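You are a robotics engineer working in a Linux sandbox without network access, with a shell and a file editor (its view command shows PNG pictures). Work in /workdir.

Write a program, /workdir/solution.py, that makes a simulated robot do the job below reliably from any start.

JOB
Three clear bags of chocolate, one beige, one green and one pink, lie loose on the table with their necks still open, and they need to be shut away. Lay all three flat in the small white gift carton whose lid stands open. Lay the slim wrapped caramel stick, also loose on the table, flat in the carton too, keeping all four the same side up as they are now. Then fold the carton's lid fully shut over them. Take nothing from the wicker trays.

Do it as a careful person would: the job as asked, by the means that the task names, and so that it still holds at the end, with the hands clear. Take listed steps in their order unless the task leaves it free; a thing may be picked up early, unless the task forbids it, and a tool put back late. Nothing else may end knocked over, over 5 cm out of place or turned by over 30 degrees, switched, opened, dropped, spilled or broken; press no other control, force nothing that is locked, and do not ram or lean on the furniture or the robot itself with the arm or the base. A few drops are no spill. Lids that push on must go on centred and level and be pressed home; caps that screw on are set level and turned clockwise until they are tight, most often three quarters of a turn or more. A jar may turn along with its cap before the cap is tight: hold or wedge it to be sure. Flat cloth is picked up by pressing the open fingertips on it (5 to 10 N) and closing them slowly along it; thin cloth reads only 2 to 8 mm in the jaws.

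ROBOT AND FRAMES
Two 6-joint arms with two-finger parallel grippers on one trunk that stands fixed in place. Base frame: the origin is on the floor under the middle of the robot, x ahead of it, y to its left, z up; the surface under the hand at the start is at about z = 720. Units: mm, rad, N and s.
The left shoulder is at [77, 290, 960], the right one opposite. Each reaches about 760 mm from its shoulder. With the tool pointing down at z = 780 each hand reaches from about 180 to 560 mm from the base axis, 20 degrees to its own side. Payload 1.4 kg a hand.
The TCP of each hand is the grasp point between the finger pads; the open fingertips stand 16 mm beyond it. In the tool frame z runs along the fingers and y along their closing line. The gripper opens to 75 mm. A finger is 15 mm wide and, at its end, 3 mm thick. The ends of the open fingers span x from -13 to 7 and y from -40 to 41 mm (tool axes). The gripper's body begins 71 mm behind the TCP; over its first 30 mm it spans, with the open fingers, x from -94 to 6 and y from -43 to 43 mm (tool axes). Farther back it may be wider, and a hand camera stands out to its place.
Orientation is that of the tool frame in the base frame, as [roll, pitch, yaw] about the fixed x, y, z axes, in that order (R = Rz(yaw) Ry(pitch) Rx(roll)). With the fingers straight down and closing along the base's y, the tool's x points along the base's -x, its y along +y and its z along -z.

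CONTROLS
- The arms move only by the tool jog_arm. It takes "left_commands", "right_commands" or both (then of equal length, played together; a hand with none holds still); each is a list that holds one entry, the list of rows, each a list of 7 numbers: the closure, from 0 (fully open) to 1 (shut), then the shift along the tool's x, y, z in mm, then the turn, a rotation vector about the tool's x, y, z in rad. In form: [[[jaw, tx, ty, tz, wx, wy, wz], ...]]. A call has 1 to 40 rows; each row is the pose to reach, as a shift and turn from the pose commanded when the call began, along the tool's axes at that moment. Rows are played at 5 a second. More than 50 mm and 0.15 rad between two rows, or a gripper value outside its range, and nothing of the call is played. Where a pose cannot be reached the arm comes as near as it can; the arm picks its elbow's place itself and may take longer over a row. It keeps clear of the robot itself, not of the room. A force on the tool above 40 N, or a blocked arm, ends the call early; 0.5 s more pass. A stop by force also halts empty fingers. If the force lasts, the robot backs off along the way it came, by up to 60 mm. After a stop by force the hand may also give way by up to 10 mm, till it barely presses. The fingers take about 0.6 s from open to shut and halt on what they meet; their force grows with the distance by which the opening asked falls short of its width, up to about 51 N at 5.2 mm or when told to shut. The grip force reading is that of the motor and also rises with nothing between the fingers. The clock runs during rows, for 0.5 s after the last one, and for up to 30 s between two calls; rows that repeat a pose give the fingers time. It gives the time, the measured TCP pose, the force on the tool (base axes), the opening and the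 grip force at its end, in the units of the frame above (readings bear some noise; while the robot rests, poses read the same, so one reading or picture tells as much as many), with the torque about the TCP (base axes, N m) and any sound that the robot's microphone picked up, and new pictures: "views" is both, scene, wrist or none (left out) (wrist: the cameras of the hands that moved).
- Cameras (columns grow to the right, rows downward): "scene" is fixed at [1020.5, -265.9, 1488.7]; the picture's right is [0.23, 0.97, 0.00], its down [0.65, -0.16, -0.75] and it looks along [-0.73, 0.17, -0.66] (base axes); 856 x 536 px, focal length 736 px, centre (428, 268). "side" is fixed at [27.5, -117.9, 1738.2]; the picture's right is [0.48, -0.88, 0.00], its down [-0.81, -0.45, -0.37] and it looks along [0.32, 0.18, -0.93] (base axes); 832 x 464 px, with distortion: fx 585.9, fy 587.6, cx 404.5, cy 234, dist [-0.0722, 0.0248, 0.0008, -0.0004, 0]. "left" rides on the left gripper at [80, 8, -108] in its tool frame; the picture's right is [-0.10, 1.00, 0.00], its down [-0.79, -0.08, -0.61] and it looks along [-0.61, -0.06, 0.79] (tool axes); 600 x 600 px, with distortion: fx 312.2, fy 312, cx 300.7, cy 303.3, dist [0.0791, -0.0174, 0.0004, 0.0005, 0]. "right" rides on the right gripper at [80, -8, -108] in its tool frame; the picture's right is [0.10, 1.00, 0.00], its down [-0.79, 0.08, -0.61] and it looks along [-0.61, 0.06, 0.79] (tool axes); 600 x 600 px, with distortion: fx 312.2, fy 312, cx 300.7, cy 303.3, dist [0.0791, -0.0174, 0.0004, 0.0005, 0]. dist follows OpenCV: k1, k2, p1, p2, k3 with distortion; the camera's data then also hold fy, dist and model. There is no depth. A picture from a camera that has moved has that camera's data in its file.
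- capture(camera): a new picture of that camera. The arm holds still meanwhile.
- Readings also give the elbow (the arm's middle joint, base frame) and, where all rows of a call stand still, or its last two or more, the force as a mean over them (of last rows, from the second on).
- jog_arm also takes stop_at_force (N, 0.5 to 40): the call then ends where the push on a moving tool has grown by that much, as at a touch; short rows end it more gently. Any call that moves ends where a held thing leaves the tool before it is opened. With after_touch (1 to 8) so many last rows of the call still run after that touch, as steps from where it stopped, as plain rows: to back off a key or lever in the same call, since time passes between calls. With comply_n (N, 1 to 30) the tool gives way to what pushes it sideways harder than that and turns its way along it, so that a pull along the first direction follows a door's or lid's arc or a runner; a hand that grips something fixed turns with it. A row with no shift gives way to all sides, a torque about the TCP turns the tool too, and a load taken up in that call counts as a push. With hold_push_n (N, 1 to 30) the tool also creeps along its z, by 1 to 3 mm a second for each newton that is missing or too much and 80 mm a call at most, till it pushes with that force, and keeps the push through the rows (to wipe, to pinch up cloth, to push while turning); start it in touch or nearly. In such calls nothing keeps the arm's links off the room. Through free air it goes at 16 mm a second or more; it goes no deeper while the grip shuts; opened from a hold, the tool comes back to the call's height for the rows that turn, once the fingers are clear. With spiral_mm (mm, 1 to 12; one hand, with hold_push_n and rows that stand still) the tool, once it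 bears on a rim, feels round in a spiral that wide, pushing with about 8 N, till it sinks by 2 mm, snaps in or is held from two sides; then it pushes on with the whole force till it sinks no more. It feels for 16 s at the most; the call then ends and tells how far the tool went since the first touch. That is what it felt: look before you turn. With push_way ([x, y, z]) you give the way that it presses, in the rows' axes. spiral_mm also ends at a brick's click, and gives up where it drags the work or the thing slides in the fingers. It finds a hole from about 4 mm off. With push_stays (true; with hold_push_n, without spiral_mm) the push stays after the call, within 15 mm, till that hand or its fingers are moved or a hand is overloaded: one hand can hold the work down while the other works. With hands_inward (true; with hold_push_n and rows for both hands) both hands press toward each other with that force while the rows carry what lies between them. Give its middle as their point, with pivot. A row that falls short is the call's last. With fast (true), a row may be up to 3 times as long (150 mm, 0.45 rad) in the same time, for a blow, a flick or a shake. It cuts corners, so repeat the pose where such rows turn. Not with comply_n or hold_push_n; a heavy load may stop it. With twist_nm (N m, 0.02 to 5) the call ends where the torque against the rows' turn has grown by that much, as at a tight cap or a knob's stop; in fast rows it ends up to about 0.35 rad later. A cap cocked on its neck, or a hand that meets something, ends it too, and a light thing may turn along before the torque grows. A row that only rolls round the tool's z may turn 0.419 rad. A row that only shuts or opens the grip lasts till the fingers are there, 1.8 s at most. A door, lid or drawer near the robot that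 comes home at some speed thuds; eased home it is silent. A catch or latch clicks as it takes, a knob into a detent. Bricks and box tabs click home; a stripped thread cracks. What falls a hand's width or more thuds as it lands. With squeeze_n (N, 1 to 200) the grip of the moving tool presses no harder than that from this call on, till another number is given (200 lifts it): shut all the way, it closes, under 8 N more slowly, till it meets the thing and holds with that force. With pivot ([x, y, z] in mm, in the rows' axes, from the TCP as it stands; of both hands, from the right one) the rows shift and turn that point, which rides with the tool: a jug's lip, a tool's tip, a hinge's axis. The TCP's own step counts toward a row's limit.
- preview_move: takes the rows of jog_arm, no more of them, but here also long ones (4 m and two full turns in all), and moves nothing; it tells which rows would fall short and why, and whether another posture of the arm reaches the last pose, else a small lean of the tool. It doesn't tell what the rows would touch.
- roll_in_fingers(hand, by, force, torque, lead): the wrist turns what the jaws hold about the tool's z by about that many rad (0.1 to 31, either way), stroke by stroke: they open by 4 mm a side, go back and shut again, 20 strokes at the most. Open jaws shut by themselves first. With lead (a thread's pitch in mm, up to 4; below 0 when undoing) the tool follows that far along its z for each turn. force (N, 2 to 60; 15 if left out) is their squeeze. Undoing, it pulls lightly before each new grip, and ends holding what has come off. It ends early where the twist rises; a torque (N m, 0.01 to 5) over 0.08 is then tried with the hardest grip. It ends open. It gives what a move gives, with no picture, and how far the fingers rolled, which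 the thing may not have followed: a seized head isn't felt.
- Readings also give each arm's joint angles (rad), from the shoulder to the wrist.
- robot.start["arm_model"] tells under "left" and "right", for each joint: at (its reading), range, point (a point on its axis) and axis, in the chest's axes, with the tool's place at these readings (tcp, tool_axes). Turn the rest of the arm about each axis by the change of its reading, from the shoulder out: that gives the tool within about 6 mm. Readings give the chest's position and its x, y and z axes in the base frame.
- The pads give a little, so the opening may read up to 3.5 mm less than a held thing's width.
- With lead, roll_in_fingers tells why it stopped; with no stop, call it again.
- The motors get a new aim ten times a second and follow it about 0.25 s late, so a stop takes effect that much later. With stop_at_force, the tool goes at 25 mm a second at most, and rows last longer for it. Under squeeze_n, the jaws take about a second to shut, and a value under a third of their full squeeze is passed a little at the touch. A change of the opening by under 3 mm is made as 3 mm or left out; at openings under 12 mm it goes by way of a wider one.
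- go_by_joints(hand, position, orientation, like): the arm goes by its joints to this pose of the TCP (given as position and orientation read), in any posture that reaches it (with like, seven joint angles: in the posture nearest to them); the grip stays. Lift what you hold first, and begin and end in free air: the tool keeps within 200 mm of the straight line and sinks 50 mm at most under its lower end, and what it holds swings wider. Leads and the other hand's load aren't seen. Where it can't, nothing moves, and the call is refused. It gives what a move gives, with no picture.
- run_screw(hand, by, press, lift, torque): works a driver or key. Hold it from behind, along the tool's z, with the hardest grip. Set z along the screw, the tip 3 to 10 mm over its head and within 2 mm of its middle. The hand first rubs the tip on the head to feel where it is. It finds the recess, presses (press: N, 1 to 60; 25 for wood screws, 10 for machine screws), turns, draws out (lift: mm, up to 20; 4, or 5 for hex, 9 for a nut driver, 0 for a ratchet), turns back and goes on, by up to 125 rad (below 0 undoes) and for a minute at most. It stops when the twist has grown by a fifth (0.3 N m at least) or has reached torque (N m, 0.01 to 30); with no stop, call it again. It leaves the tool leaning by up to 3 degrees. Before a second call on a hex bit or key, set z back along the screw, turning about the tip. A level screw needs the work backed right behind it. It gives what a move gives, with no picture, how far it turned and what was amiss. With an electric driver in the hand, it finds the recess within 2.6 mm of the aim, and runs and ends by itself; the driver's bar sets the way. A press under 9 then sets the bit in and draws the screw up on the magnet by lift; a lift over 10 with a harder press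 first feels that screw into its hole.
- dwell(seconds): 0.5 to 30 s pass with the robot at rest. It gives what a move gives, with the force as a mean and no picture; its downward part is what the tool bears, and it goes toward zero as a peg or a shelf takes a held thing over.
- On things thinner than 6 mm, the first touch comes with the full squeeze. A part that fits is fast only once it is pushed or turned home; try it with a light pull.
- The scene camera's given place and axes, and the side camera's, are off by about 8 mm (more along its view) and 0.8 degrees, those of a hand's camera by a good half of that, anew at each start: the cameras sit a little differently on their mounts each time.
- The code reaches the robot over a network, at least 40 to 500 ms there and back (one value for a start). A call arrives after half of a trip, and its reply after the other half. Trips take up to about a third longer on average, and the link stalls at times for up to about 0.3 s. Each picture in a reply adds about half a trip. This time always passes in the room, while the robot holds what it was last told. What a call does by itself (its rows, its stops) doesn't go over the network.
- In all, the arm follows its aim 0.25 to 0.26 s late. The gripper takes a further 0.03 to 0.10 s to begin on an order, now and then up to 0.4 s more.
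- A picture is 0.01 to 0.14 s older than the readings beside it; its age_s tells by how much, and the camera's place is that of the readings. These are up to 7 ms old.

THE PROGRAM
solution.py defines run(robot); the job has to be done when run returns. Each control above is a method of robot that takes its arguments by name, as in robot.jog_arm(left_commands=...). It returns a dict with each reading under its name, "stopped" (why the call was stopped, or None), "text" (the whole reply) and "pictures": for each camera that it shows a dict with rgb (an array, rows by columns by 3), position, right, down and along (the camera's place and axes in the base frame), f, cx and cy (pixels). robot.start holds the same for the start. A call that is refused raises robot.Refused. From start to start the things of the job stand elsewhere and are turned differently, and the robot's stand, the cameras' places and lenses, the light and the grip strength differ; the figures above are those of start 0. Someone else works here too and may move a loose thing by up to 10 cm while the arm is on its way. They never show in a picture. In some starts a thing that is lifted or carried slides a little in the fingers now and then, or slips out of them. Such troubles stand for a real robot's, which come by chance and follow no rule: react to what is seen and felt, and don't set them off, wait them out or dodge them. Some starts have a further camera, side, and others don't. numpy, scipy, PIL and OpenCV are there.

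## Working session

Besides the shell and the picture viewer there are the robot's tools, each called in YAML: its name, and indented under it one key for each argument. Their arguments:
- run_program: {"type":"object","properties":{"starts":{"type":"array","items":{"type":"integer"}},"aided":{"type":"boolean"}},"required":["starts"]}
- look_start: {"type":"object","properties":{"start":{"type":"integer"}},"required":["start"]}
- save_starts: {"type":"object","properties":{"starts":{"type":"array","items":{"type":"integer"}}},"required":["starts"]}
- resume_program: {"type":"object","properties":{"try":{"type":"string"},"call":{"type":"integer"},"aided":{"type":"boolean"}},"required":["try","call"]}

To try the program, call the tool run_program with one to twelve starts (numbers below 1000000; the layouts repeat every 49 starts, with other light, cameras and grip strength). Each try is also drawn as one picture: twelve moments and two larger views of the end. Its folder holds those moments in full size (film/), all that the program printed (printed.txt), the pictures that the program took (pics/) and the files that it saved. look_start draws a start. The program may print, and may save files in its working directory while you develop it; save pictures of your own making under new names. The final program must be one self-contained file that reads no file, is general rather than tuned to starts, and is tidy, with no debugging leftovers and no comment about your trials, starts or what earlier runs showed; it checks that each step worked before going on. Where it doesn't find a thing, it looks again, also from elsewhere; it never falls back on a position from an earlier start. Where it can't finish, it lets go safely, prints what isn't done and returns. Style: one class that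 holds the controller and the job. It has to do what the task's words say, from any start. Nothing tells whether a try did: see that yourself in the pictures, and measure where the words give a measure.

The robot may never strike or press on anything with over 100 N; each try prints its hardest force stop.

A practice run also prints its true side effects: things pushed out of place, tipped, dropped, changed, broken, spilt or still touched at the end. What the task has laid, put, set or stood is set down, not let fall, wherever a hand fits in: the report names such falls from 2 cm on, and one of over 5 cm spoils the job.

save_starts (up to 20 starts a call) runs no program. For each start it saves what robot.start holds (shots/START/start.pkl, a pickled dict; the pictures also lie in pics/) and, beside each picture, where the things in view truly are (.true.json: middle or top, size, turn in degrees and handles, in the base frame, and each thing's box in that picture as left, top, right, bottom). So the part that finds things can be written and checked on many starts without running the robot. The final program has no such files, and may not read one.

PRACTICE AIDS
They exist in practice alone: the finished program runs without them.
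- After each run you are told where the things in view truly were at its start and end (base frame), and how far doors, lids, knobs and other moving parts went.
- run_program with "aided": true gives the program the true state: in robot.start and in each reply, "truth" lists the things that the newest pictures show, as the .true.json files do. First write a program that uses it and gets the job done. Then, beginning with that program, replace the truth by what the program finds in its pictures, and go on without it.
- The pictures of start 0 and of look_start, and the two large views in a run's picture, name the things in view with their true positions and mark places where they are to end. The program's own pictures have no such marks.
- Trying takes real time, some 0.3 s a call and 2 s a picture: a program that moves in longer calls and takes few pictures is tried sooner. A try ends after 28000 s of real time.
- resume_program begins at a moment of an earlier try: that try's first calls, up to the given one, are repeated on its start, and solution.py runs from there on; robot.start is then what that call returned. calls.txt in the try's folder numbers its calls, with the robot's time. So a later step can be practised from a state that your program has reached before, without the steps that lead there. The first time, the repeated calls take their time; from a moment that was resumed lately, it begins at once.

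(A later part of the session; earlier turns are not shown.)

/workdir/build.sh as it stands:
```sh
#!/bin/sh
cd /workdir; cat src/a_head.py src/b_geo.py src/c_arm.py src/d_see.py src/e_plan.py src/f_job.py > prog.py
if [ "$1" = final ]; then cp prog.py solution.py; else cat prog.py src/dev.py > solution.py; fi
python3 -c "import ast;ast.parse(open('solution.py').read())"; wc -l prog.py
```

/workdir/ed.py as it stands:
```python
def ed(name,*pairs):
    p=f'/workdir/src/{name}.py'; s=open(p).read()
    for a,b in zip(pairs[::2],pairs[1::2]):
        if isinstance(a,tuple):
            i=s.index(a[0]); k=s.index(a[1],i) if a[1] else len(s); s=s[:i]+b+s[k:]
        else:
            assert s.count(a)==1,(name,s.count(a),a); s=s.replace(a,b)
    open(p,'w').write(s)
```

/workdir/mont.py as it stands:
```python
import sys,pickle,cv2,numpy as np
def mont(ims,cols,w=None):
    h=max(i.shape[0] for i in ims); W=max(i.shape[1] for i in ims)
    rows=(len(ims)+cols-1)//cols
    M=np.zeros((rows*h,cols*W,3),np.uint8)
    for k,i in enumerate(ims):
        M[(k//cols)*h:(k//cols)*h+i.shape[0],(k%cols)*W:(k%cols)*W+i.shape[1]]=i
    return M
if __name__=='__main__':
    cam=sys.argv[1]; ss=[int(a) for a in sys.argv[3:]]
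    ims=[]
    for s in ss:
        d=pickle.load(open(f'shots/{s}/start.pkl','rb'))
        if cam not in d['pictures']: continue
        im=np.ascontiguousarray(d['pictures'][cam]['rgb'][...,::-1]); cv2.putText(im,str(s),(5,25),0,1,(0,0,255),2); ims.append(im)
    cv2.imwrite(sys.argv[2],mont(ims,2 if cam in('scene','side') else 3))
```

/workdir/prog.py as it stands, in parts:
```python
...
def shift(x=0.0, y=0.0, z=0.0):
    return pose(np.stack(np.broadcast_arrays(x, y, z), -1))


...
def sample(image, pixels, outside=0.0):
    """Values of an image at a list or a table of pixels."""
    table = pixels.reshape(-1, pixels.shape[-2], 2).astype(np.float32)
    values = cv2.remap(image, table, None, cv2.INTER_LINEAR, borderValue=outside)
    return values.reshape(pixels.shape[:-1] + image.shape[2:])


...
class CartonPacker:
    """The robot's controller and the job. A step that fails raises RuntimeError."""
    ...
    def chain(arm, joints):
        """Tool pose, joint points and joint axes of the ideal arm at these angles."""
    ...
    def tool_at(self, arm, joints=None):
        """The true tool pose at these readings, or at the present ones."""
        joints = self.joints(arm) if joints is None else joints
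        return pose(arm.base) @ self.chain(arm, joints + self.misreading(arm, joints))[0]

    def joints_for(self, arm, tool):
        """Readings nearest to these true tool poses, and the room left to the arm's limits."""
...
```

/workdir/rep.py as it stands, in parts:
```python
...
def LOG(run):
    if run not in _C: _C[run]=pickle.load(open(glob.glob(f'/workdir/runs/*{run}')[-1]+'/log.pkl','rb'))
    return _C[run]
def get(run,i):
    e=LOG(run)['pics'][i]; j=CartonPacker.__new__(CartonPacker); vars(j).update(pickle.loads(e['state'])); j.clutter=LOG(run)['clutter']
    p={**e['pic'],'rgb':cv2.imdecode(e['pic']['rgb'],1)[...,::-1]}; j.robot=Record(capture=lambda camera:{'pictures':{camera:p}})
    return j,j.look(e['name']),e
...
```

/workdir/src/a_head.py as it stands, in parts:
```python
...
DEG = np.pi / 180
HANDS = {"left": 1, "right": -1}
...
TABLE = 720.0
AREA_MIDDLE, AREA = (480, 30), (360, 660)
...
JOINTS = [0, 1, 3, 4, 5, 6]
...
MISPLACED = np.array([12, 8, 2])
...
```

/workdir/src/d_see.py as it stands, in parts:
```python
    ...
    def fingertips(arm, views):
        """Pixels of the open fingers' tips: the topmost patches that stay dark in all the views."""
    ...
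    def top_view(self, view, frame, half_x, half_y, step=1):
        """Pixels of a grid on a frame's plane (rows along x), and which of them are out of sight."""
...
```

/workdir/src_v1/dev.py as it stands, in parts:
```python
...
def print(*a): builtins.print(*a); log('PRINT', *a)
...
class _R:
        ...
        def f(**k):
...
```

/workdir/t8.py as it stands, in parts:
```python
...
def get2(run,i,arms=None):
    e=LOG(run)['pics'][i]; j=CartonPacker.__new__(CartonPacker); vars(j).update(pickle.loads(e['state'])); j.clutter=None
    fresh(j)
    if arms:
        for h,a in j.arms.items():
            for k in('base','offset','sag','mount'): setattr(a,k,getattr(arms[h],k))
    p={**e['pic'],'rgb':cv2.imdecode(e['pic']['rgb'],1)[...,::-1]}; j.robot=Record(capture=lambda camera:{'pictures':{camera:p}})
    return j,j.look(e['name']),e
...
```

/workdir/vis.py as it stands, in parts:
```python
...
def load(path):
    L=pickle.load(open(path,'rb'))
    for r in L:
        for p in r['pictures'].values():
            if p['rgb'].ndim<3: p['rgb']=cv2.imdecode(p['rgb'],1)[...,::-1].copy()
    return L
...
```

View /workdir/v/a.png

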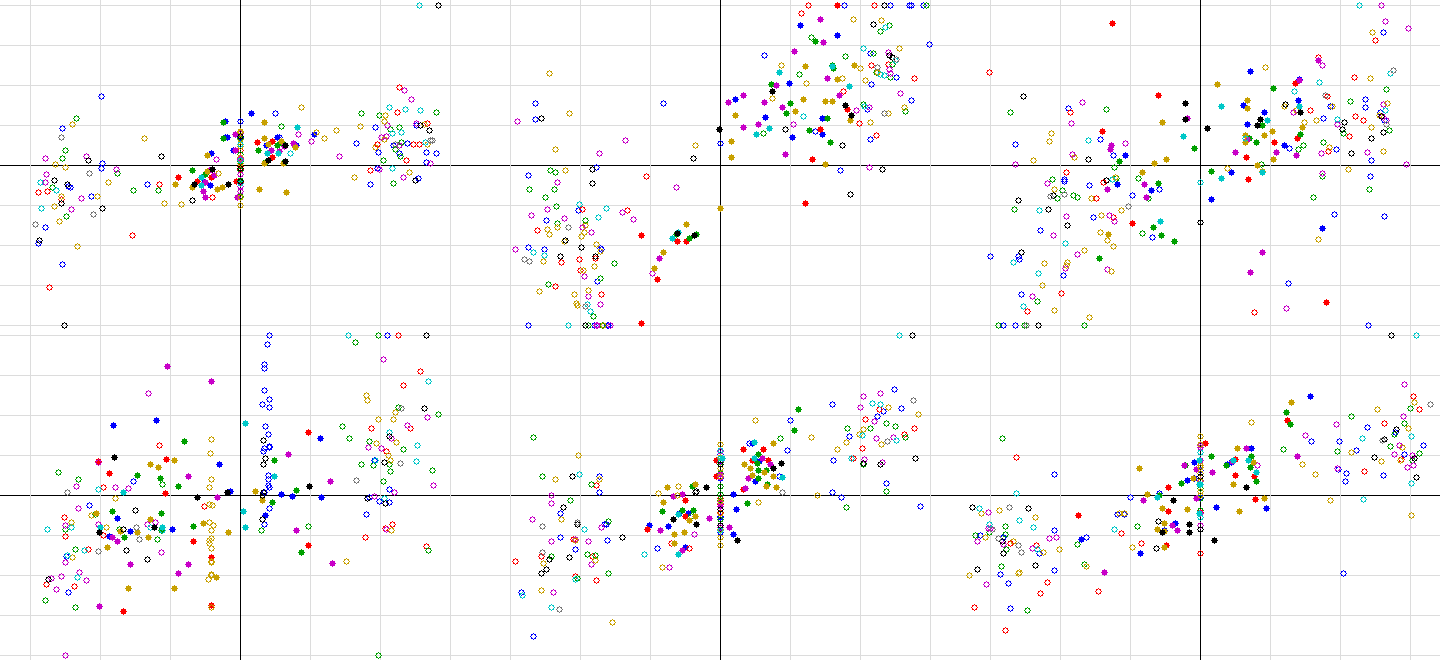

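```bash
cd /workdir && python3 t8.py 009_start1 009_start2 009_start3 009_start18; cat > t9.py <<'E'
from rep import *
from t8 import get2
ims=[np.full((330,480,3),255,np.uint8) for _ in range(6)]; C=[(255,0,0),(0,0,255),(0,160,0),(200,0,200),(0,160,200),(200,200,0),(0,0,0),(120,120,120)]*3; n=0
for im in ims:
    for y in range(-20,21,5): cv2.line(im,(0,165-8*y),(480,165-8*y),(220,220,220) if y else (0,0,0))
    for x in range(-3,4): cv2.line(im,(240+70*x,0),(240+70*x,330),(220,220,220) if x else (0,0,0))
ALL=[]
for run in sys.argv[1:]:
    j=get2(run,0)[0]
    for h in HANDS:
        a=j.arms[h]; a.sag=0*a.sag
        M=[m for m in LOG(run)['moves'] if m['hand']==h]; cmd=None; D=[];L=[];MM=[]
        def last(m):
            D=np.diff(np.vstack([m['here'],m['W']]),axis=0); return D[-1] if len(D)==1 else np.array([next((v for v in c[::-1] if abs(v)>3e-3),0) for c in D.T])
        for m in M:
            if cmd is None: cmd=j.chain(a,m['here'])[0]
            if 'got' not in m: cmd=None; continue
            cmd=cmd@inv(j.chain(a,np.clip(m['here']+m['lead'],*a.limits))[0])@j.chain(a,np.clip(m['W'][-1]+m['lead2'],*a.limits))[0]
            if m['why'] not in('lower','shut_lid'): D.append(last(m)); L.append(j.joints_for(a,cmd)[0]-m['got']); MM.append(m)
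        d,lag=np.array(D),np.array(L); ALL.append((run,h,d,lag,MM))
        for k,im in enumerate(ims):
            for x,y,m in zip(np.sign(d[:,k])*np.log10(1+abs(d[:,k])*1e3),lag[:,k]*1e3,MM): cv2.circle(im,(int(240+70*x),int(165-8*np.clip(y,-20,20))),3,C[n],-1 if m['why']=='slide' else 1)
        n+=1
cv2.imwrite('v/a.png',mont(ims,3)); pickle.dump(ALL,open('/tmp/lag.pkl','wb'))
E
python3 t9.py 009_start1 009_start2 009_start3 009_start18
```

```text
009_start1 miss[1.3 6.6 1.1 2.2 0.7 1.7 1.7 1.6 1.8 0.6 0.4] C[ 8.22 -4.29] -0.5
   off[-0.4 -0.4 -0.5 -4.7 -1.8 -1. ] base[-12.8   1.    3.1] m[ 1.8 -4.1 -5.9] [-0.4  0.2  0.3] sag[0.48 0.36 4.33 6.02]
   off[-0.5 -0.1 -0.2  2.5  2.3  3.1] base[12.8 -1.   2. ] m[ 0.2 -7.1 -0.4] [-0.4 -0.4 -0.1] sag[0.54 0.38 3.79 6.41]
   P mar(-1,-6,2) mar(-2,-3,3) alr(-0,2,1) alr(1,4,1) stl(4,0,0) stl(4,-1,0) mal(1,-1,-1) mal(-10,3,-3) cal(2,-2,-1) cal(3,-1,-1) cal(3,-3,-1) cal(-4,-1,-1) cal(-0,5,2) 
   touch r[2.8 3.2]p14 r[2.7 2.5]p15 l[2.4 2. ]p8 l[5.5 6.1]p8 
009_start2 miss[1.7 1.4 2.1 1.  1.5 1.2 4.8 0.7 2.6 1.9 1. ] C[-2.16 13.51] -0.1
   off[-0.1 -0.1 -0.3 -4.4  0.  -1.8] base[-5.8  1.2  4.8] m[ 3.  -1.  -4.5] [-0.5  0.1  0.1] sag[0.49 0.36 4.3  7.63]
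   off[-0.2 -0.1  0.1 -1.4  1.1  1.1] base[ 5.8 -1.2  2.4] m[ 3.7 -3.8  4.6] [-0.8 -0.2 -0.2] sag[0.48 0.4  4.64 4.88]
   P mar(-5,-0,1) mar(-7,-2,-2) stl(1,1,-2) stl(-1,1,-2) alr(-3,-4,1) alr(-3,-4,-0) cal(4,-4,-2) cal(3,-3,1) cal(4,-4,-1) cal(-1,-4,-3) 
   touch r[-0.2  0. ]p15 l[1.6 1.3]p7 r[5.6 0.4]p16 l[7.5 7.6]p46 l[4.5 4.4]p39 r[50.9 31.6]p4 
009_start3 miss[2.8 2.6 1.8 1.9 2.4 3.2 0.9 1.1 3.  1.5] C[5.4  0.04] 1.0
   off[-0.3 -0.6  0.1  4.3  1.5 -3.1] base[10.1 -0.1 -0.3] m[-2.4 -3.2  1.4] [-0.1 -0.1  0.1] sag[0.34 0.42 5.27 4.39]
   off[-0.2 -0.1 -0.2 -0.6  0.4 -1.2] base[-10.1   0.1   1.7] m[ 2.6 -0.1  4.1] [-0.2 -0.2 -0.3] sag[0.38 0.39 5.23 7.74]
   P mar(-1,-9,2) mar(-2,-8,2) all(-5,-3,-1) all(-4,-2,2) stl(7,1,-1) stl(8,1,-1) cal(-4,-2,-2) cal(-7,0,0) 
   touch r[2.1 2.2]p23 l[ 8.4 10.3]p1 l[3.7 7.4]p-16 l[5.3 4.8]p9 l[46.  47.4]p-22 
009_start18 miss[2.  0.4 0.5 0.7 9.  1.2 2.4 0.2 1.6 1.  1.1] C[-0.2   3.73] -0.3
   off[-0.1 -0.2  0.1 -2.8 -0.7  1.7] base[-7.8  2.1  1.7] m[ 0.3 -7.6 -0.1] [ 0.3  0.1 -0. ] sag[0.35 0.4  4.36 7.04]
   off[-0.2 -0.2 -0.   1.8  1.1  0.7] base[ 7.8 -2.1  0.2] m[-3.4 -4.2 -2.3] [ 0.2 -0.2 -0.1] sag[0.41 0.42 6.64 4.14]
   P stl(-2,2,-0) stl(-8,0,-2) 
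   touch l[-0.   0.5]p15 
```

View /workdir/v/a.png

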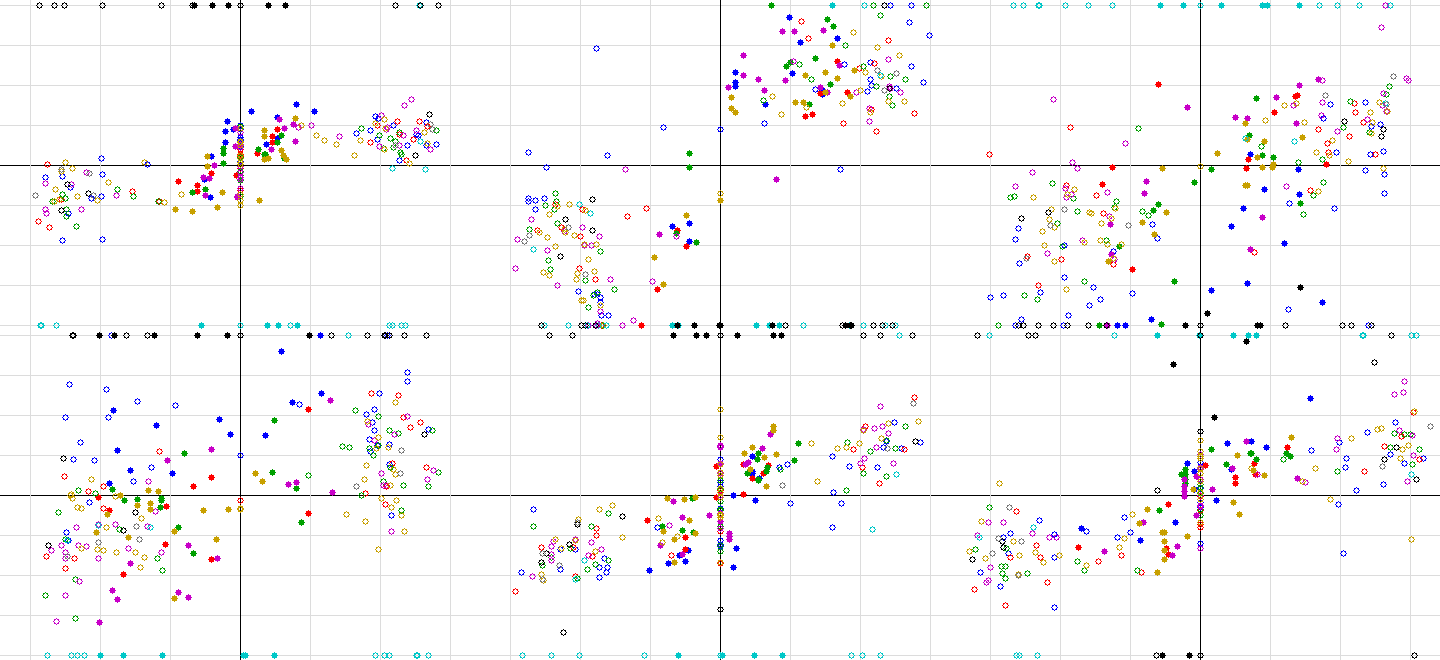

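```bash
cd /workdir && cat > t11.py <<'E'
from t8 import *
ims=[]
for run in ('009_start1','009_start2','009_start3','009_start18'):
    for h in HANDS:
        V=[get2(run,i) for i,e in enumerate(LOG(run)['pics']) if e['why']=='calibrate' and e['name']==h]; a=V[0][0].arms[h]; V=[v[1] for v in V]
        T=CartonPacker.fingertips(a,V); S=np.array([CartonPacker.fingertips(a,[v]) for v in V])
        print(run,h,T.ravel().round(1),np.median(S,0).ravel().round(1),S[:,:,1].T.round(0).astype(int).tolist())
        for f in(np.max,np.median):
            m=f([v.rgb.max(2)/v.light for v in V],0)
            for u in np.round(T).astype(int): ims.append(cv2.cvtColor(cv2.resize((m[u[1]-15:u[1]+25,u[0]-20:u[0]+20]*200).clip(0,255).astype(np.uint8),None,fx=3,fy=3),cv2.COLOR_GRAY2BGR))
cv2.imwrite('v/a.png',mont(ims,8))
E
python3 t11.py
```

```text
009_start1 left [377.9 267.6 211.1 282.1] [381.8 230.4 223.3 257.1] [[268, 264, 225, 227, 232, 229], [256, 267, 258, 282, 238, 253]]
009_start1 right [389.  287.2 215.2 273.3] [388.9 286.1 215.2 267.2] [[286, 286, 260, 285, 287], [267, 273, 235, 273, 227]]
009_start2 left [376.6 260.8 206.2 274.9] [376.6 260.6 206.5 274.1] [[233, 261, 228, 261, 261], [275, 242, 273, 274, 275]]
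009_start2 right [381.3 278.4 202.7 262.3] [381.2 269.8 203.1 260.3] [[276, 259, 258, 263, 278, 277], [262, 262, 260, 261, 225, 259]]
009_start3 left [389.4 267.  216.8 280.9] [402.2 249.4 214.2 258.2] [[266, 234, 226, 249, 257], [245, 258, 278, 240, 272]]
009_start3 right [383.9 273.3 204.8 257. ] [385.5 241.4 202.8 234.2] [[272, 254, 239, 239, 241], [250, 230, 231, 257, 234]]
009_start18 left [386.2 285.  211.3 299. ] [393.2 232.2 200.4 243.7] [[228, 237, 226, 258, 224, 244], [299, 246, 240, 241, 239, 281]]
009_start18 right [392.9 283.9 225.2 270.5] [392.9 274.  225.1 250.8] [[250, 249, 284, 274, 284], [251, 270, 270, 225, 245]]
```

View /workdir/v/a.png

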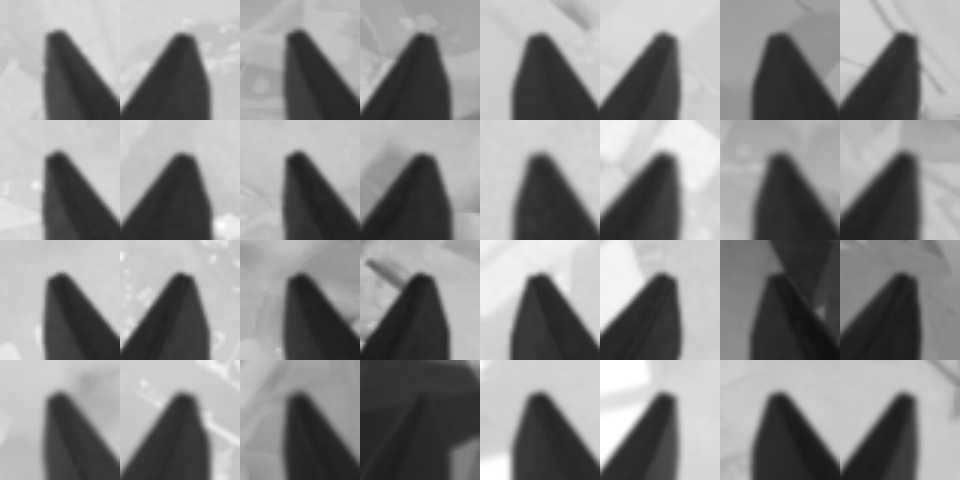

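```bash
cd /workdir && python3 - <<'E'
from ed import ed
ed('a_head','[[7.4, 39, 13.5], [7.4, -39, 13.5]]','[[5.2, 39.5, 14.6], [5.2, -39.5, 14.6]]','[4.0, 7.5, 6.3, 4.2, 4.5, 4.3]','[4.0, 10.0, 6.0, 4.5, 6.0, 5.5]')
E
./build.sh; python3 t8.py 009_start1 009_start2 009_start3 009_start18 | grep -v off; grep -n "lower\|slide\|plan_grip" runs/009_start3/out.txt | head -22 | cut -c1-120; grep "p[0-9]* \(refind\|pick\)" runs/009_start3/out.txt | cut -c1-60 | head -9
```

```text
1119 prog.py
009_start1 miss[1.1 6.6 1.2 2.3 1.  1.6 1.5 1.8 1.8 0.8 0.3] C[ 8.05 -4.38] -0.4
   P mar(-1,-6,2) mar(-2,-3,3) alr(-0,2,2) alr(-0,4,2) stl(3,-0,-0) stl(3,-1,-0) mal(1,-1,-2) mal(-11,2,-2) cal(2,-1,0) cal(3,-0,-1) cal(3,-2,0) cal(-4,-1,-1) cal(-0,5,2) 
   touch r[2.1 2.6]p14 r[2.  1.8]p15 l[1.8 1.4]p8 l[4.7 5.4]p8 
009_start2 miss[1.6 1.5 1.8 1.4 1.3 1.4 4.6 0.9 2.7 1.8 0.8] C[-2.33 12.75] -0.1
   P mar(-4,-1,2) mar(-6,-2,0) stl(1,-0,-1) stl(1,1,-1) alr(-2,-4,1) alr(-3,-2,3) cal(4,-3,-1) cal(4,-2,1) cal(4,-3,-2) cal(-1,-3,-3) 
   touch r[-0.7 -0.5]p15 l[0.8 0.4]p7 r[ 5.2 -0.1]p16 l[6.4 6.4]p46 l[3.4 3.2]p39 r[50.5 31.2]p4 
009_start3 miss[3.1 2.7 1.7 2.1 2.4 2.8 0.7 1.3 2.6 1.3] C[5.52 0.28] 1.0
   P mar(-1,-9,2) mar(-1,-8,2) all(-4,-3,-1) all(-3,-2,2) stl(6,1,-1) stl(7,1,-1) cal(-4,-1,-1) cal(-8,0,0) 
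   touch r[1.7 1.8]p23 l[7.7 9.6]p1 l[3.1 6.8]p-16 l[4.6 4.1]p9 l[45.4 46.7]p-22 
009_start18 miss[2.2 0.6 0.5 0.8 7.9 1.  2.4 0.1 1.6 1.1 1. ] C[0.37 3.85] -0.4
   P stl(-1,2,-1) stl(-5,0,-1) 
   touch l[1.  1.4]p15 
13:[37] plan_grip 0.2 right p23 s0 l0 a-12 w70 
15:[39] plan_grip 0.2 right p23 s0 l0 a-12 w70 
17:[45] lower h0.8 d[-0.8  1.1] rot[-0.2  0.  -0.4] F[1.4, -0.9, 0.7]
22:[58] slide miss[-1.2  0.4 -2.2]
23:[60] lower h1.1 d[2. 1.] rot[0.  0.1 0.2] F[-2.4, -2.1, 0.1]
28:[71] plan_grip 0.1 left p0 s0 l0 a-12 w70 
30:[73] plan_grip 0.1 left p0 s0 l0 a-12 w70 
32:[81] lower h0.7 d[ 0.4 -3.2] rot[ 0.5 -0.6  0.2] F[2.4, -2.2, 2.2]
37:[92] lower h-2.0 d[-1.7 -1.4] rot[-0.1  0.5  0.7] F[-1.2, -0.3, 2.9]
42:[103] plan_grip 3.3 left p-15 s10 l-4 a5 w60 
44:[105] plan_grip 3.3 left p-15 s10 l-4 a5 w60 
46:[113] lower h3.3 d[2.7 1.2] rot[-0.1  1.1  0.1] F[-1.4, -2.9, 6.4]
51:[123] lower h0.6 d[-1.5  2.8] rot[0.5 0.8 0.5] F[2.7, -3.4, 1.8]
56:[134] plan_grip 0.0 left p7 s0 l0 a-12 w54 
58:[136] plan_grip 0.0 left p7 s0 l0 a-12 w54 
60:[144] lower h-5.0 d[-1.2  1.5] rot[ 0.3  0.1 -0.2] F[5.5, -1.3, 1.7]
65:[155] lower h-1.6 d[ 1.1 -0.2] rot[-0.1 -0.2  0.1] F[0.2, 1.3, 2.2]
73:[172] lower h2.0 d[-0.2 -2.3] rot[ 0.2  2.3 -0.6] F[2.0, 1.0, 3.7]
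[39] fit_packet p18 refind o0.70 s0.90 r-0.18 p0.85 moved[-2
[42] fit_packet p19 refind o0.61 s0.81 r-0.17 p0.88 moved[-1
[48] fit_packet p20 pick o0.61 s0.71 r-0.15 p0.93 moved[1. 0
[73] fit_packet p27 refind o0.60 s0.74 r0.02 p0.82 moved[-2.
[76] fit_packet p28 refind o0.62 s0.63 r0.02 p0.83 moved[-0.
[84] fit_packet p29 pick o0.72 s0.58 r0.02 p0.82 moved[ 0. -
[105] fit_packet p36 refind o0.74 s0.79 r0.15 p0.91 moved[0.
[108] fit_packet p37 refind o0.59 s0.78 r0.17 p0.89 moved[1.
[116] fit_packet p38 pick o0.64 s0.73 r0.19 p0.86 moved[4.  
```

```bash
cd /workdir && cat >> t7.py <<'E'
pickle.dump([(G.run,G.a,G.x*sig,G.q) for G in Gs],open('/tmp/t7.pkl','wb'))
E
python3 t7.py | sed -n 7p; cat > t12.py <<'E'
from rep import *
j=CartonPacker.__new__(CartonPacker); E=[]
D=pickle.load(open('/tmp/t7.pkl','rb'))
def err(a,x,q):
    a.offset,a.sag,a.base=x[:6],np.r_[0,x[6:10]+[1e-3,.5e-3,6e-3,7e-3],0],x[16:19]
    return j.tool_at(a,q)[:3,3]-j.chain(a,q)[0][:3,3]
for run,a,x,Q in D:
    d=pickle.load(open(f"shots/{run.split('start')[1]}/start.pkl",'rb')); q=np.array(d[a.hand+'_joint angles'])[JOINTS]
    print(run[2:],a.hand[0],(x[3:6]/DEG).round(1),x[16:19].round(1),err(a,x,q).round(1),q,abs(q-a.at).max().round(2))
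for h in HANDS:
    r=least_squares(lambda q:np.concatenate([err(a,x,q) for _,a,x,_ in D if a.hand==h]+[.5*(q-[0,.3,1.5,1.3,1.57,0])]),[0,.3,1.5,1.3,1.57,0]); print(h,r.x,r.fun[:-6].reshape(-1,3).std(0),r.fun[:-6].reshape(-1,3).mean(0))
E
python3 t12.py
```

```text
foot_xb 0.14±0.73; foot_xf -0.37±0.73; foot_y -0.08±0.05; foot_z -1.19±0.46; rimb_x 0.26±0.73; rimb_z -2.36±0.46; rimf_x 0.19±0.73; rimf_z -0.70±0.46; rime_y 0.19±0.05; rime_z -1.13±0.46; near -0.72±0.05; lid_y 0.11±0.05; lid_n 0.34±0.66; top_u -1.00±0.55; top_n 0.81±0.66; flap_u -2.17±0.55; flap_n 0.62±0.66; lidang -0.49±0.07; cx 0.43±0.10; cy -0.76±0.16;
5_start0 l [-1.   0.2 -2.9] [-3.7 -2.2 -1.9] [ 0.3 -0.2 -1.3] [0.53 0.25 1.44 1.46 1.56 0.52] 0.0
5_start0 r [-3.3  0.1 -2.3] [-11.7  -1.2   2.1] [ 1.  -9.7  0.6] [-0.55  0.09  1.79  1.26  1.58 -0.54] 0.0
5_start1 l [-5.  -1.7 -0.8] [-21.7   4.9   1.8] [-2.5 -7.9  0.9] [0.5  0.2  1.66 1.29 1.58 0.5 ] 0.0
5_start1 r [2.4 2.3 3.9] [16.1  4.4 -0.3] [ 2.2  9.3 -0.2] [-0.5   0.09  1.64  1.41  1.58 -0.5 ] 0.0
5_start2 l [-4.4 -0.  -1.9] [-17.9  -1.3   3.4] [-3.5 -7.8  0.7] [0.57 0.33 1.5  1.33 1.57 0.57] 0.0
5_start2 r [-2.   1.   1.6] [-2.7 -2.2  4. ] [-0.9 -4.3 -0.7] [-0.58  0.09  1.8   1.25  1.58 -0.58] 0.0
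5_start4 l [-0.9  1.9 -5.2] [ -2.6 -10.4   3.2] [ 1.2 -4.6  1.8] [0.55 0.28 1.55 1.3  1.58 0.55] 0.0
5_start4 r [-1.8  3.4  0.1] [-7.8  3.6 -0.4] [ 1.5  1.5 -2. ] [0.5  0.2  1.66 1.28 1.58 0.5 ] 0.0
8_start0 l [-0.9  0.2 -3.5] [-5.6 -2.9  0.8] [ 0.6 -0.1  0.9] [0.53 0.25 1.44 1.46 1.56 0.52] 0.0
8_start0 r [-3.5 -0.5 -2.6] [-10.8  -1.1   1.4] [ 0.9 -9.1 -1.1] [-0.55  0.09  1.79  1.26  1.58 -0.54] 0.0
9_start1 l [-4.4 -1.8 -0.9] [-19.    4.9  -0.3] [-1.8 -7.6  0.8] [0.5  0.2  1.66 1.29 1.58 0.5 ] 0.0
9_start1 r [2.7 2.4 2.6] [ 8.2  6.8 -1.3] [-7.2  7.5  1.4] [-0.5   0.09  1.64  1.41  1.58 -0.5 ] 0.0
9_start18 l [-3.  -0.9  2.6] [-8.2  4.5 -2.3] [-1.1 -6.3 -2.7] [0.55 0.29 1.55 1.32 1.57 0.55] 0.0
9_start18 r [1.7 1.1 0.4] [ 5.1 -2.1 -0.3] [-1.7 -6.9  1.1] [0.26 0.2  1.66 1.28 1.56 0.26] 0.0
9_start2 l [-4.5 -0.2 -2. ] [-17.9  -0.1   3.6] [-1.5 -7.8 -0.9] [0.57 0.33 1.5  1.33 1.57 0.57] 0.0
9_start2 r [-1.   0.9  1.3] [-1.3 -0.4 -1.1] [-0.5 -2.5 -1.8] [-0.58  0.09  1.8   1.25  1.58 -0.58] 0.0
9_start3 l [ 4.2  1.6 -4.3] [18.6 -3.9 -1.1] [-0.   7.8  1.1] [0.13 0.02 1.72 1.39 1.58 0.13] 0.0
9_start3 r [-0.3  0.4 -1. ] [-6.5  3.7 -2.2] [-6.7 -1.  -1.3] [-0.32  0.11  1.77  1.26  1.58 -0.32] 0.0
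left [-0.02 -0.25  0.89  2.5   1.23 -0.68] [1.29 1.28 1.61] [ 0.16  0.63 -0.32]
right [0.12 2.23 0.56 0.34 1.84 0.56] [1.56 1.71 1.02] [-0.22 -1.5   0.16]
```

```bash
cd /workdir && cat >> t12.py <<'E'
print('--')
for q in([0,.2,1.66,1.285,1.571,0],[0,.6,1.5,1.04,1.571,0],[0,.2,1.66,1.0,1.571,0]):
    e=np.array([err(a,x,np.array(q)) for _,a,x,_ in D]); print(e.mean(0),e.std(0),e[:8].std(0))
print(np.array([err(a,x,np.array([0,.2,1.66,1.285,1.571,0])) for _,a,x,_ in D]).T.round(1))
E
python3 t12.py | sed -n '/--/,$p'; python3 - <<'E'
from ed import ed
ed('a_head','MISPLACED = np.array([12, 8, 2])','HOME = np.array([0, 0.2, 1.66, 1.285, 1.571, 0])',
"the usual errors of their readings and of\n# the shoulder's place.","the usual error of their readings. At\n# home, straight ahead and pointing down, the TCP lies about where it is read.")
ed('f_job',"                arm.base = own[18:] * MISPLACED\n","                arm.base += (self.chain(arm, HOME)[0] - self.tool_at(arm, HOME))[:3, 3] + 1.3 * own[18:]\n")
E
./build.sh;  python3 t8.py 009_start1 009_start2 009_start3 009_start18
```

```text
--
[ 0.01 -0.05 -0.37] [2.31 2.69 1.46] [1.38 2.36 1.22]
[-0.13  0.13 -0.66] [2.26 2.94 1.35] [1.24 2.52 1.27]
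[-0.64  0.09  1.01] [2.39 2.88 3.28] [1.37 2.48 3.49]
[[-0.1  2.6  1.6  2.4 -1.6  0.7 -0.2 -0.5 -0.3  2.4  2.3 -4.6  2.6 -2.7  0.8  1.1 -1.1 -5.3]
 [ 1.7 -2.1  2.8  2.4  1.1 -2.7 -2.9 -2.7  2.7 -2.3  2.2 -0.  -1.3 -5.   2.3 -1.6  5.7 -1.2]
 [-1.3 -0.1  0.  -1.   0.5 -1.4  2.5 -1.   1.1 -1.5 -0.2  0.8 -3.6  1.4 -0.7 -2.3  1.4 -1.4]]
1119 prog.py
009_start1 miss[1.2 6.7 1.4 2.3 1.3 1.4 1.6 1.3 1.4 0.5 0.1] C[ 1.36 -0.04] 0.1
   off[-0.9 -0.3 -0.2 -5.1 -1.8 -0.9] base[-20.9   1.4   4.1] m[ 2.  -2.7 -6.5] [-0.3  0.2  0.3] sag[0.54 0.38 3.92 5.54]
   off[-0.1 -0.2  0.   2.6  2.4  3.1] base[10.5  3.4  0.7] m[-0.9 -5.7 -2.2] [-0.4 -0.3 -0.1] sag[0.54 0.39 3.33 6.08]
   P mar(-3,-5,1) mar(-1,-2,3) alr(-0,1,1) alr(-0,3,1) stl(3,1,2) stl(3,0,0) mal(1,-1,-2) mal(-10,4,1) cal(3,-2,-2) cal(3,-1,-0) cal(3,-3,-0) cal(-3,-2,-2) cal(1,4,2) 
   touch r[1.2 1.8]p14 r[1.1 0.9]p15 l[1.4 1.1]p7 l[3.9 4.7]p8 
009_start2 miss[1.8 1.4 1.4 1.  1.6 1.2 4.7 0.9 2.4 2.  0.8] C[-1.16  0.82] 0.0
   off[-0.3 -0.1  0.  -4.5  0.  -1.7] base[-18.1  -0.7   5.6] m[ 3.1  0.5 -5.5] [-0.4  0.   0.1] sag[0.54 0.39 3.59 8.05]
   off[ 0.  -0.1  0.2 -1.4  1.1  1.3] base[-4.6 -0.5  2.8] m[ 3.4 -2.8  4. ] [-0.8 -0.1 -0.3] sag[0.52 0.41 4.33 5.05]
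   P mar(-4,-0,2) mar(-6,-1,-0) stl(0,1,-2) stl(0,1,-2) alr(-3,-4,-0) alr(-3,-3,-0) cal(5,-4,-1) cal(5,-4,2) cal(6,-4,-1) cal(-0,-4,-3) 
   touch r[-0.1 -0.1]p15 l[1.1 0.6]p7 r[5.3 0.1]p16 l[5.9 5.8]p46 l[2.9 2.7]p38 r[50.4 31.2]p4 
009_start3 miss[3.1 2.8 1.4 1.3 2.4 2.6 0.7 1.2 2.4 1.3] C[-3.22  1.14] 0.8
   off[-0.2 -0.8  0.1  4.7  1.6 -2.9] base[20.5 -4.7 -4.4] m[-1.4 -1.9 -1.3] [-0.2 -0.3  0.2] sag[0.39 0.42 5.11 3.71]
   off[-0.3 -0.2  0.  -0.5  0.4 -0.9] base[-1.5  0.4  1.4] m[2.9 1.6 1.9] [-0.2 -0.2 -0.4] sag[0.45 0.4  4.53 8.8 ]
   P mar(-3,-8,2) mar(-4,-6,2) all(-4,-3,-2) all(-3,-3,1) stl(4,1,-1) stl(6,-0,-1) cal(-4,-1,-1) cal(-8,-0,0) 
   touch r[1.2 1.5]p23 l[5.8 7.5]p1 l[0.5 4.3]p-16 l[2.7 2.2]p8 l[43.1 44.1]p-22 
009_start18 miss[2.2 0.7 0.4 0.7 9.4 1.1 2.4 0.1 1.7 1.2 1. ] C[-1.95  0.82] -0.2
   off[-0.2 -0.2  0.2 -3.  -0.7  1.8] base[-10.9   3.9   3.3] m[ 0.8 -8.6  0.3] [ 0.2 -0.   0. ] sag[0.36 0.41 4.3  8.17]
   off[ 0.2 -0.2  0.1  1.9  1.1  1. ] base[ 8.4 -0.1 -0.8] m[-4.2 -2.9 -3.5] [ 0.2 -0.1 -0.2] sag[0.5  0.41 5.69 4.06]
   P stl(-2,2,-2) stl(-8,0,-2) 
   touch l[1.1 1.7]p15 
```

```bash
cd /workdir && python3 - <<'E'
from ed import ed
ed('f_job','1.3 * own[18:]','2 * own[18:]')
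from t8 import *
ims=[]
for run in ('009_start1','009_start2','009_start18'):
    P=LOG(run)['pics']; i=[k for k,e in enumerate(P) if e['name']=='scene'][2]; j,v,e=get2(run,i)
    px,h=j.top_view(v,shift(*AREA_MIDDLE,TABLE),*AREA,2); im=sample(v.rgb,px)[...,::-1].astype(np.uint8); c=LOG(run)['clutter']
    m=cv2.applyColorMap(cv2.resize(c.clip(0,255).astype(np.uint8),im.shape[1::-1],interpolation=0),cv2.COLORMAP_JET); m[cv2.resize((c==1).astype(np.uint8),im.shape[1::-1],interpolation=0)>0]=90
    ims+=[im,m]; print(run,list(j.nudges))
cv2.imwrite('v/a.png',cv2.resize(mont(ims,2),None,fx=.85,fy=.85))
E
grep -n -B6 -A6 "left the tool" runs/009_start1/out.txt | cut -c1-200 | head -20
```

```text
009_start1 ['scene', 'side']
009_start2 ['scene', 'side']
009_start18 ['scene', 'side']
13-[38] fit_packet p19 refind o0.60 s0.90 r-0.15 p0.78 moved[-2. -5.  0.]/0.0 ERR matcha [ -1.  -23.8   0. ]/-3.5 sz8 tilt0
14-[38] plan_grip 0.1 right p15 s0 l0 a-12 w70 
15-[41] fit_packet p20 refind o0.56 s0.82 r-0.15 p0.78 moved[0.8 3.  0. ]/3.0 ERR matcha [ -0.  -20.8   0. ]/-0.5 sz8 tilt0
16-[44] lower h2.0 d[-2.8 -0.6] rot[ 0.3  0.6 -0. ] F[-0.6, 0.9, 3.1]
17-[45] set_jaw w41.8
18-[47] fit_packet p21 pick o0.59 s0.66 r-0.14 p0.81 moved[-1. -2.  0.]/-0.0 ERR matcha [ -2.9 -22.8   3.1]/-2.0 sz8 tilt0
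19:[48]   TEXT stopped in row 31 (right hand): the held thing left the tool; the commanded pose is now the measured one ['stopped in row 31 (right hand): the held thing left the tool; the commanded po
20:[48] PRINT Setback: the right arm was stopped: stopped in row 31 (right hand): the held thing left the tool; the commanded pose is now the measured one.
21-[54] track_carton [428.4  58.7 720. ]/-5.6 lid119.7 ERR [  9.4 -18.8   0. ]/-2.6
22-[54] note_packets p25 bag right 2.21 [ 430. -176.] | car scene 2.04 [646. 159.] | bag side 2.02 [443. 234.] | bag side 1.52 [389. -59.]
23-[54] plan_grip 0.1 right p15 s0 l0 a-12 w70 
24-[56] fit_packet p26 refind o0.70 s0.68 r0.04 p0.81 moved[2. 4. 0.]/0.0 ERR almond [ 9.4 21.4  0. ]/-1.0 sz8 tilt0
25-[56] plan_grip 0.1 right p15 s0 l0 a-12 w70 
26-[59] fit_packet p27 refind o0.68 s0.72 r0.04 p0.79 moved[1.1 3.  0. ]/-1.5 ERR almond [10.6 24.3  0. ]/-2.5 sz8 tilt0
```

View /workdir/v/a.png

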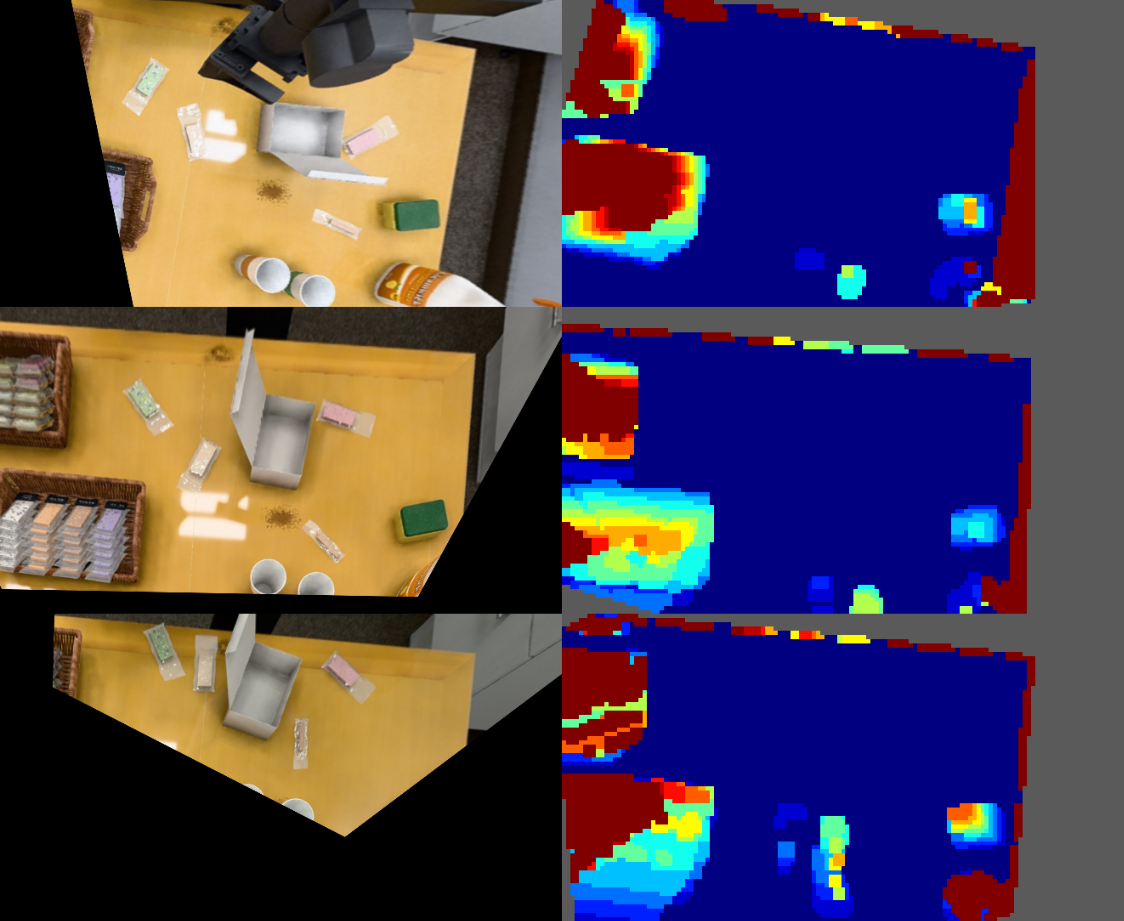

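```bash
cd /workdir
sed -i "s/j.clutter=LOG(run)\['clutter'\]/j.clutter=LOG(run)['clutter']; [vars(a).setdefault('base',np.zeros(3)) for a in j.arms.values()]/" rep.py; grep -h "fit_carton\|lay o" runs/009_start{2,3}/out.txt | cut -c1-110; python3 rep.py 009_start1 38 47 52 009_start2 59 60 009_start3 39
```

```text
[8] fit_carton p2 left met100 share0.74 lid120.9 ERR [ -5.2 -18.4 -29.6]/-179.3
[33] fit_carton p13 scene met128 share0.85 lid122.5 ERR [ -4.2 -20.4   1.1]/-0.4
[34] fit_carton p14 side met144 share0.97 lid120.7 ERR [ 2.8 -0.8  0.1]/0.1
[54] fit_carton p22 right met45 share0.69 lid121.1 ERR [ 9.9  9.  -1.3]/-1.1
[70] fit_packet p27 lay o0.00 s0.94 r-0.15 p0.83 moved[-3. -3.  0.]/0.0 ERR matcha [ 5.4 -9.3  0. ]/-1.3 sz8 t
[90] fit_carton p35 left met61 share0.87 lid120.7 ERR [10.6  9.  -1.5]/-1.0
[90] fit_packet p35 lay o0.17 s0.88 r0.22 p0.85 moved[1. 1. 0.]/-0.0 ERR matcha [ 10.3 -10.4  63. ]/-0.6 sz8 t
[101] fit_packet p36 lay o0.00 s0.85 r0.20 p0.86 moved[-2. -0.  0.]/0.0 ERR strawberry [ 9.8 -9.8 -0.5]/-0.9 s
[123] fit_carton p44 right met34 share0.94 lid120.8 ERR [ 8.8  5.1 -1.8]/-0.8
[123] fit_packet p44 lay o0.24 s0.64 r0.06 p0.80 moved[5. 0. 0.]/0.0 ERR almond [10.8 -8.4 -2. ]/-0.9 sz8 tilt
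[134] fit_packet p45 lay o0.00 s0.72 r0.06 p0.80 moved[-6.  0.  0.]/0.0 ERR strawberry [ 3.2 -7.4  8. ]/-0.9 s
[174] fit_carton p59 left met53 share0.87 lid121.0 ERR [ 9.8  9.3 -0.9]/-0.6
[174] fit_packet p59 lay o0.16 s0.61 r0.06 p0.81 moved[ 1. -0.  0.]/-1.5 ERR strawberry [ 2.7 -6.3 50.9]/177.7
[186] fit_packet p60 lay o0.02 s0.83 r0.08 p0.70 moved[-4.  -1.1  0. ]/1.5 ERR caramel [-9.5  8.2  0.5]/-1.1 s
[202] fit_carton p65 right met133 share0.99 lid0.0 ERR [11.2 10.   0.9]/-1.3
[202] fit_carton p65 right met110 share0.99 lid0.5 ERR [11.2 10.1 -0.4]/-1.3
[202] fit_carton p65 right met85 share0.69 lid69.0 ERR [11.2 10.   0.5]/-1.3
[8] fit_carton p2 left met65 share0.51 lid120.7 ERR [-9.9  8.9  4.9]/-176.5
[31] fit_carton p12 scene met123 share0.84 lid122.6 ERR [ -8.9 -13.8   0.6]/-0.2
[32] fit_carton p13 side met111 share0.97 lid121.1 ERR [-6.3 -1.7  0.2]/0.2
[51] fit_carton p21 right met51 share0.81 lid120.1 ERR [20.4 -5.1  0.1]/3.2
[51] fit_packet p21 lay o0.19 s0.80 r-0.16 p0.91 moved[ 1. -1. -0.]/-1.5 ERR matcha [ 4.  20.1  0.4]/2.6 sz8 t
[64] fit_packet p22 lay o0.00 s0.84 r-0.17 p0.86 moved[2. 2. 0.]/-0.0 ERR matcha [ 6.9 19.6  0. ]/2.0 sz8 tilt
[86] fit_carton p30 left met49 share0.77 lid119.9 ERR [19.7 -6.7  0. ]/2.4
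[86] fit_packet p30 lay o0.17 s0.72 r0.02 p0.81 moved[-2.  0.  0.]/0.0 ERR matcha [-2.  19.9 59.8]/1.1 sz8 til
[96] fit_packet p31 lay o0.00 s0.89 r0.02 p0.82 moved[3. 2. 0.]/-0.0 ERR almond [ 6.2 20.9 -0.5]/1.8 sz8 tilt0
[118] fit_carton p39 left met45 share0.85 lid119.8 ERR [23.1 -4.3 -0.7]/1.9
[118] fit_packet p39 lay o0.20 s0.79 r0.18 p0.89 moved[ 0. -0.  0.]/1.5 ERR almond [ 2.4 16.2 50.7]/4.2 sz8 ti
[127] fit_packet p40 lay o0.00 s0.94 r0.16 p0.90 moved[0. 3. 0.]/0.0 ERR strawberry [ 5.  23.1  0. ]/1.6 sz8 t
[149] fit_carton p48 left met47 share0.81 lid120.1 ERR [23.  -2.7  0.6]/1.6
[149] fit_packet p48 lay o0.15 s0.95 r0.08 p0.70 moved[-2.   0.1 -0. ]/-1.5 ERR strawberry [ 1.  14.1 41.1]/1.
[159] fit_packet p49 lay o0.00 s0.91 r0.08 p0.71 moved[-3.  2.  0.]/-0.0 ERR strawberry [-1.  14.6  8.5]/1.5 s
[175] fit_carton p54 left met96 share1.00 lid0.0 ERR [20.5 -4.8  0.3]/2.0
[175] fit_carton p54 left met58 share0.88 lid2.1 ERR [21.5 -5.  -0.6]/2.5
[175] fit_carton p54 left met80 share0.71 lid93.5 ERR [20.3 -4.8  0.6]/2.0
```

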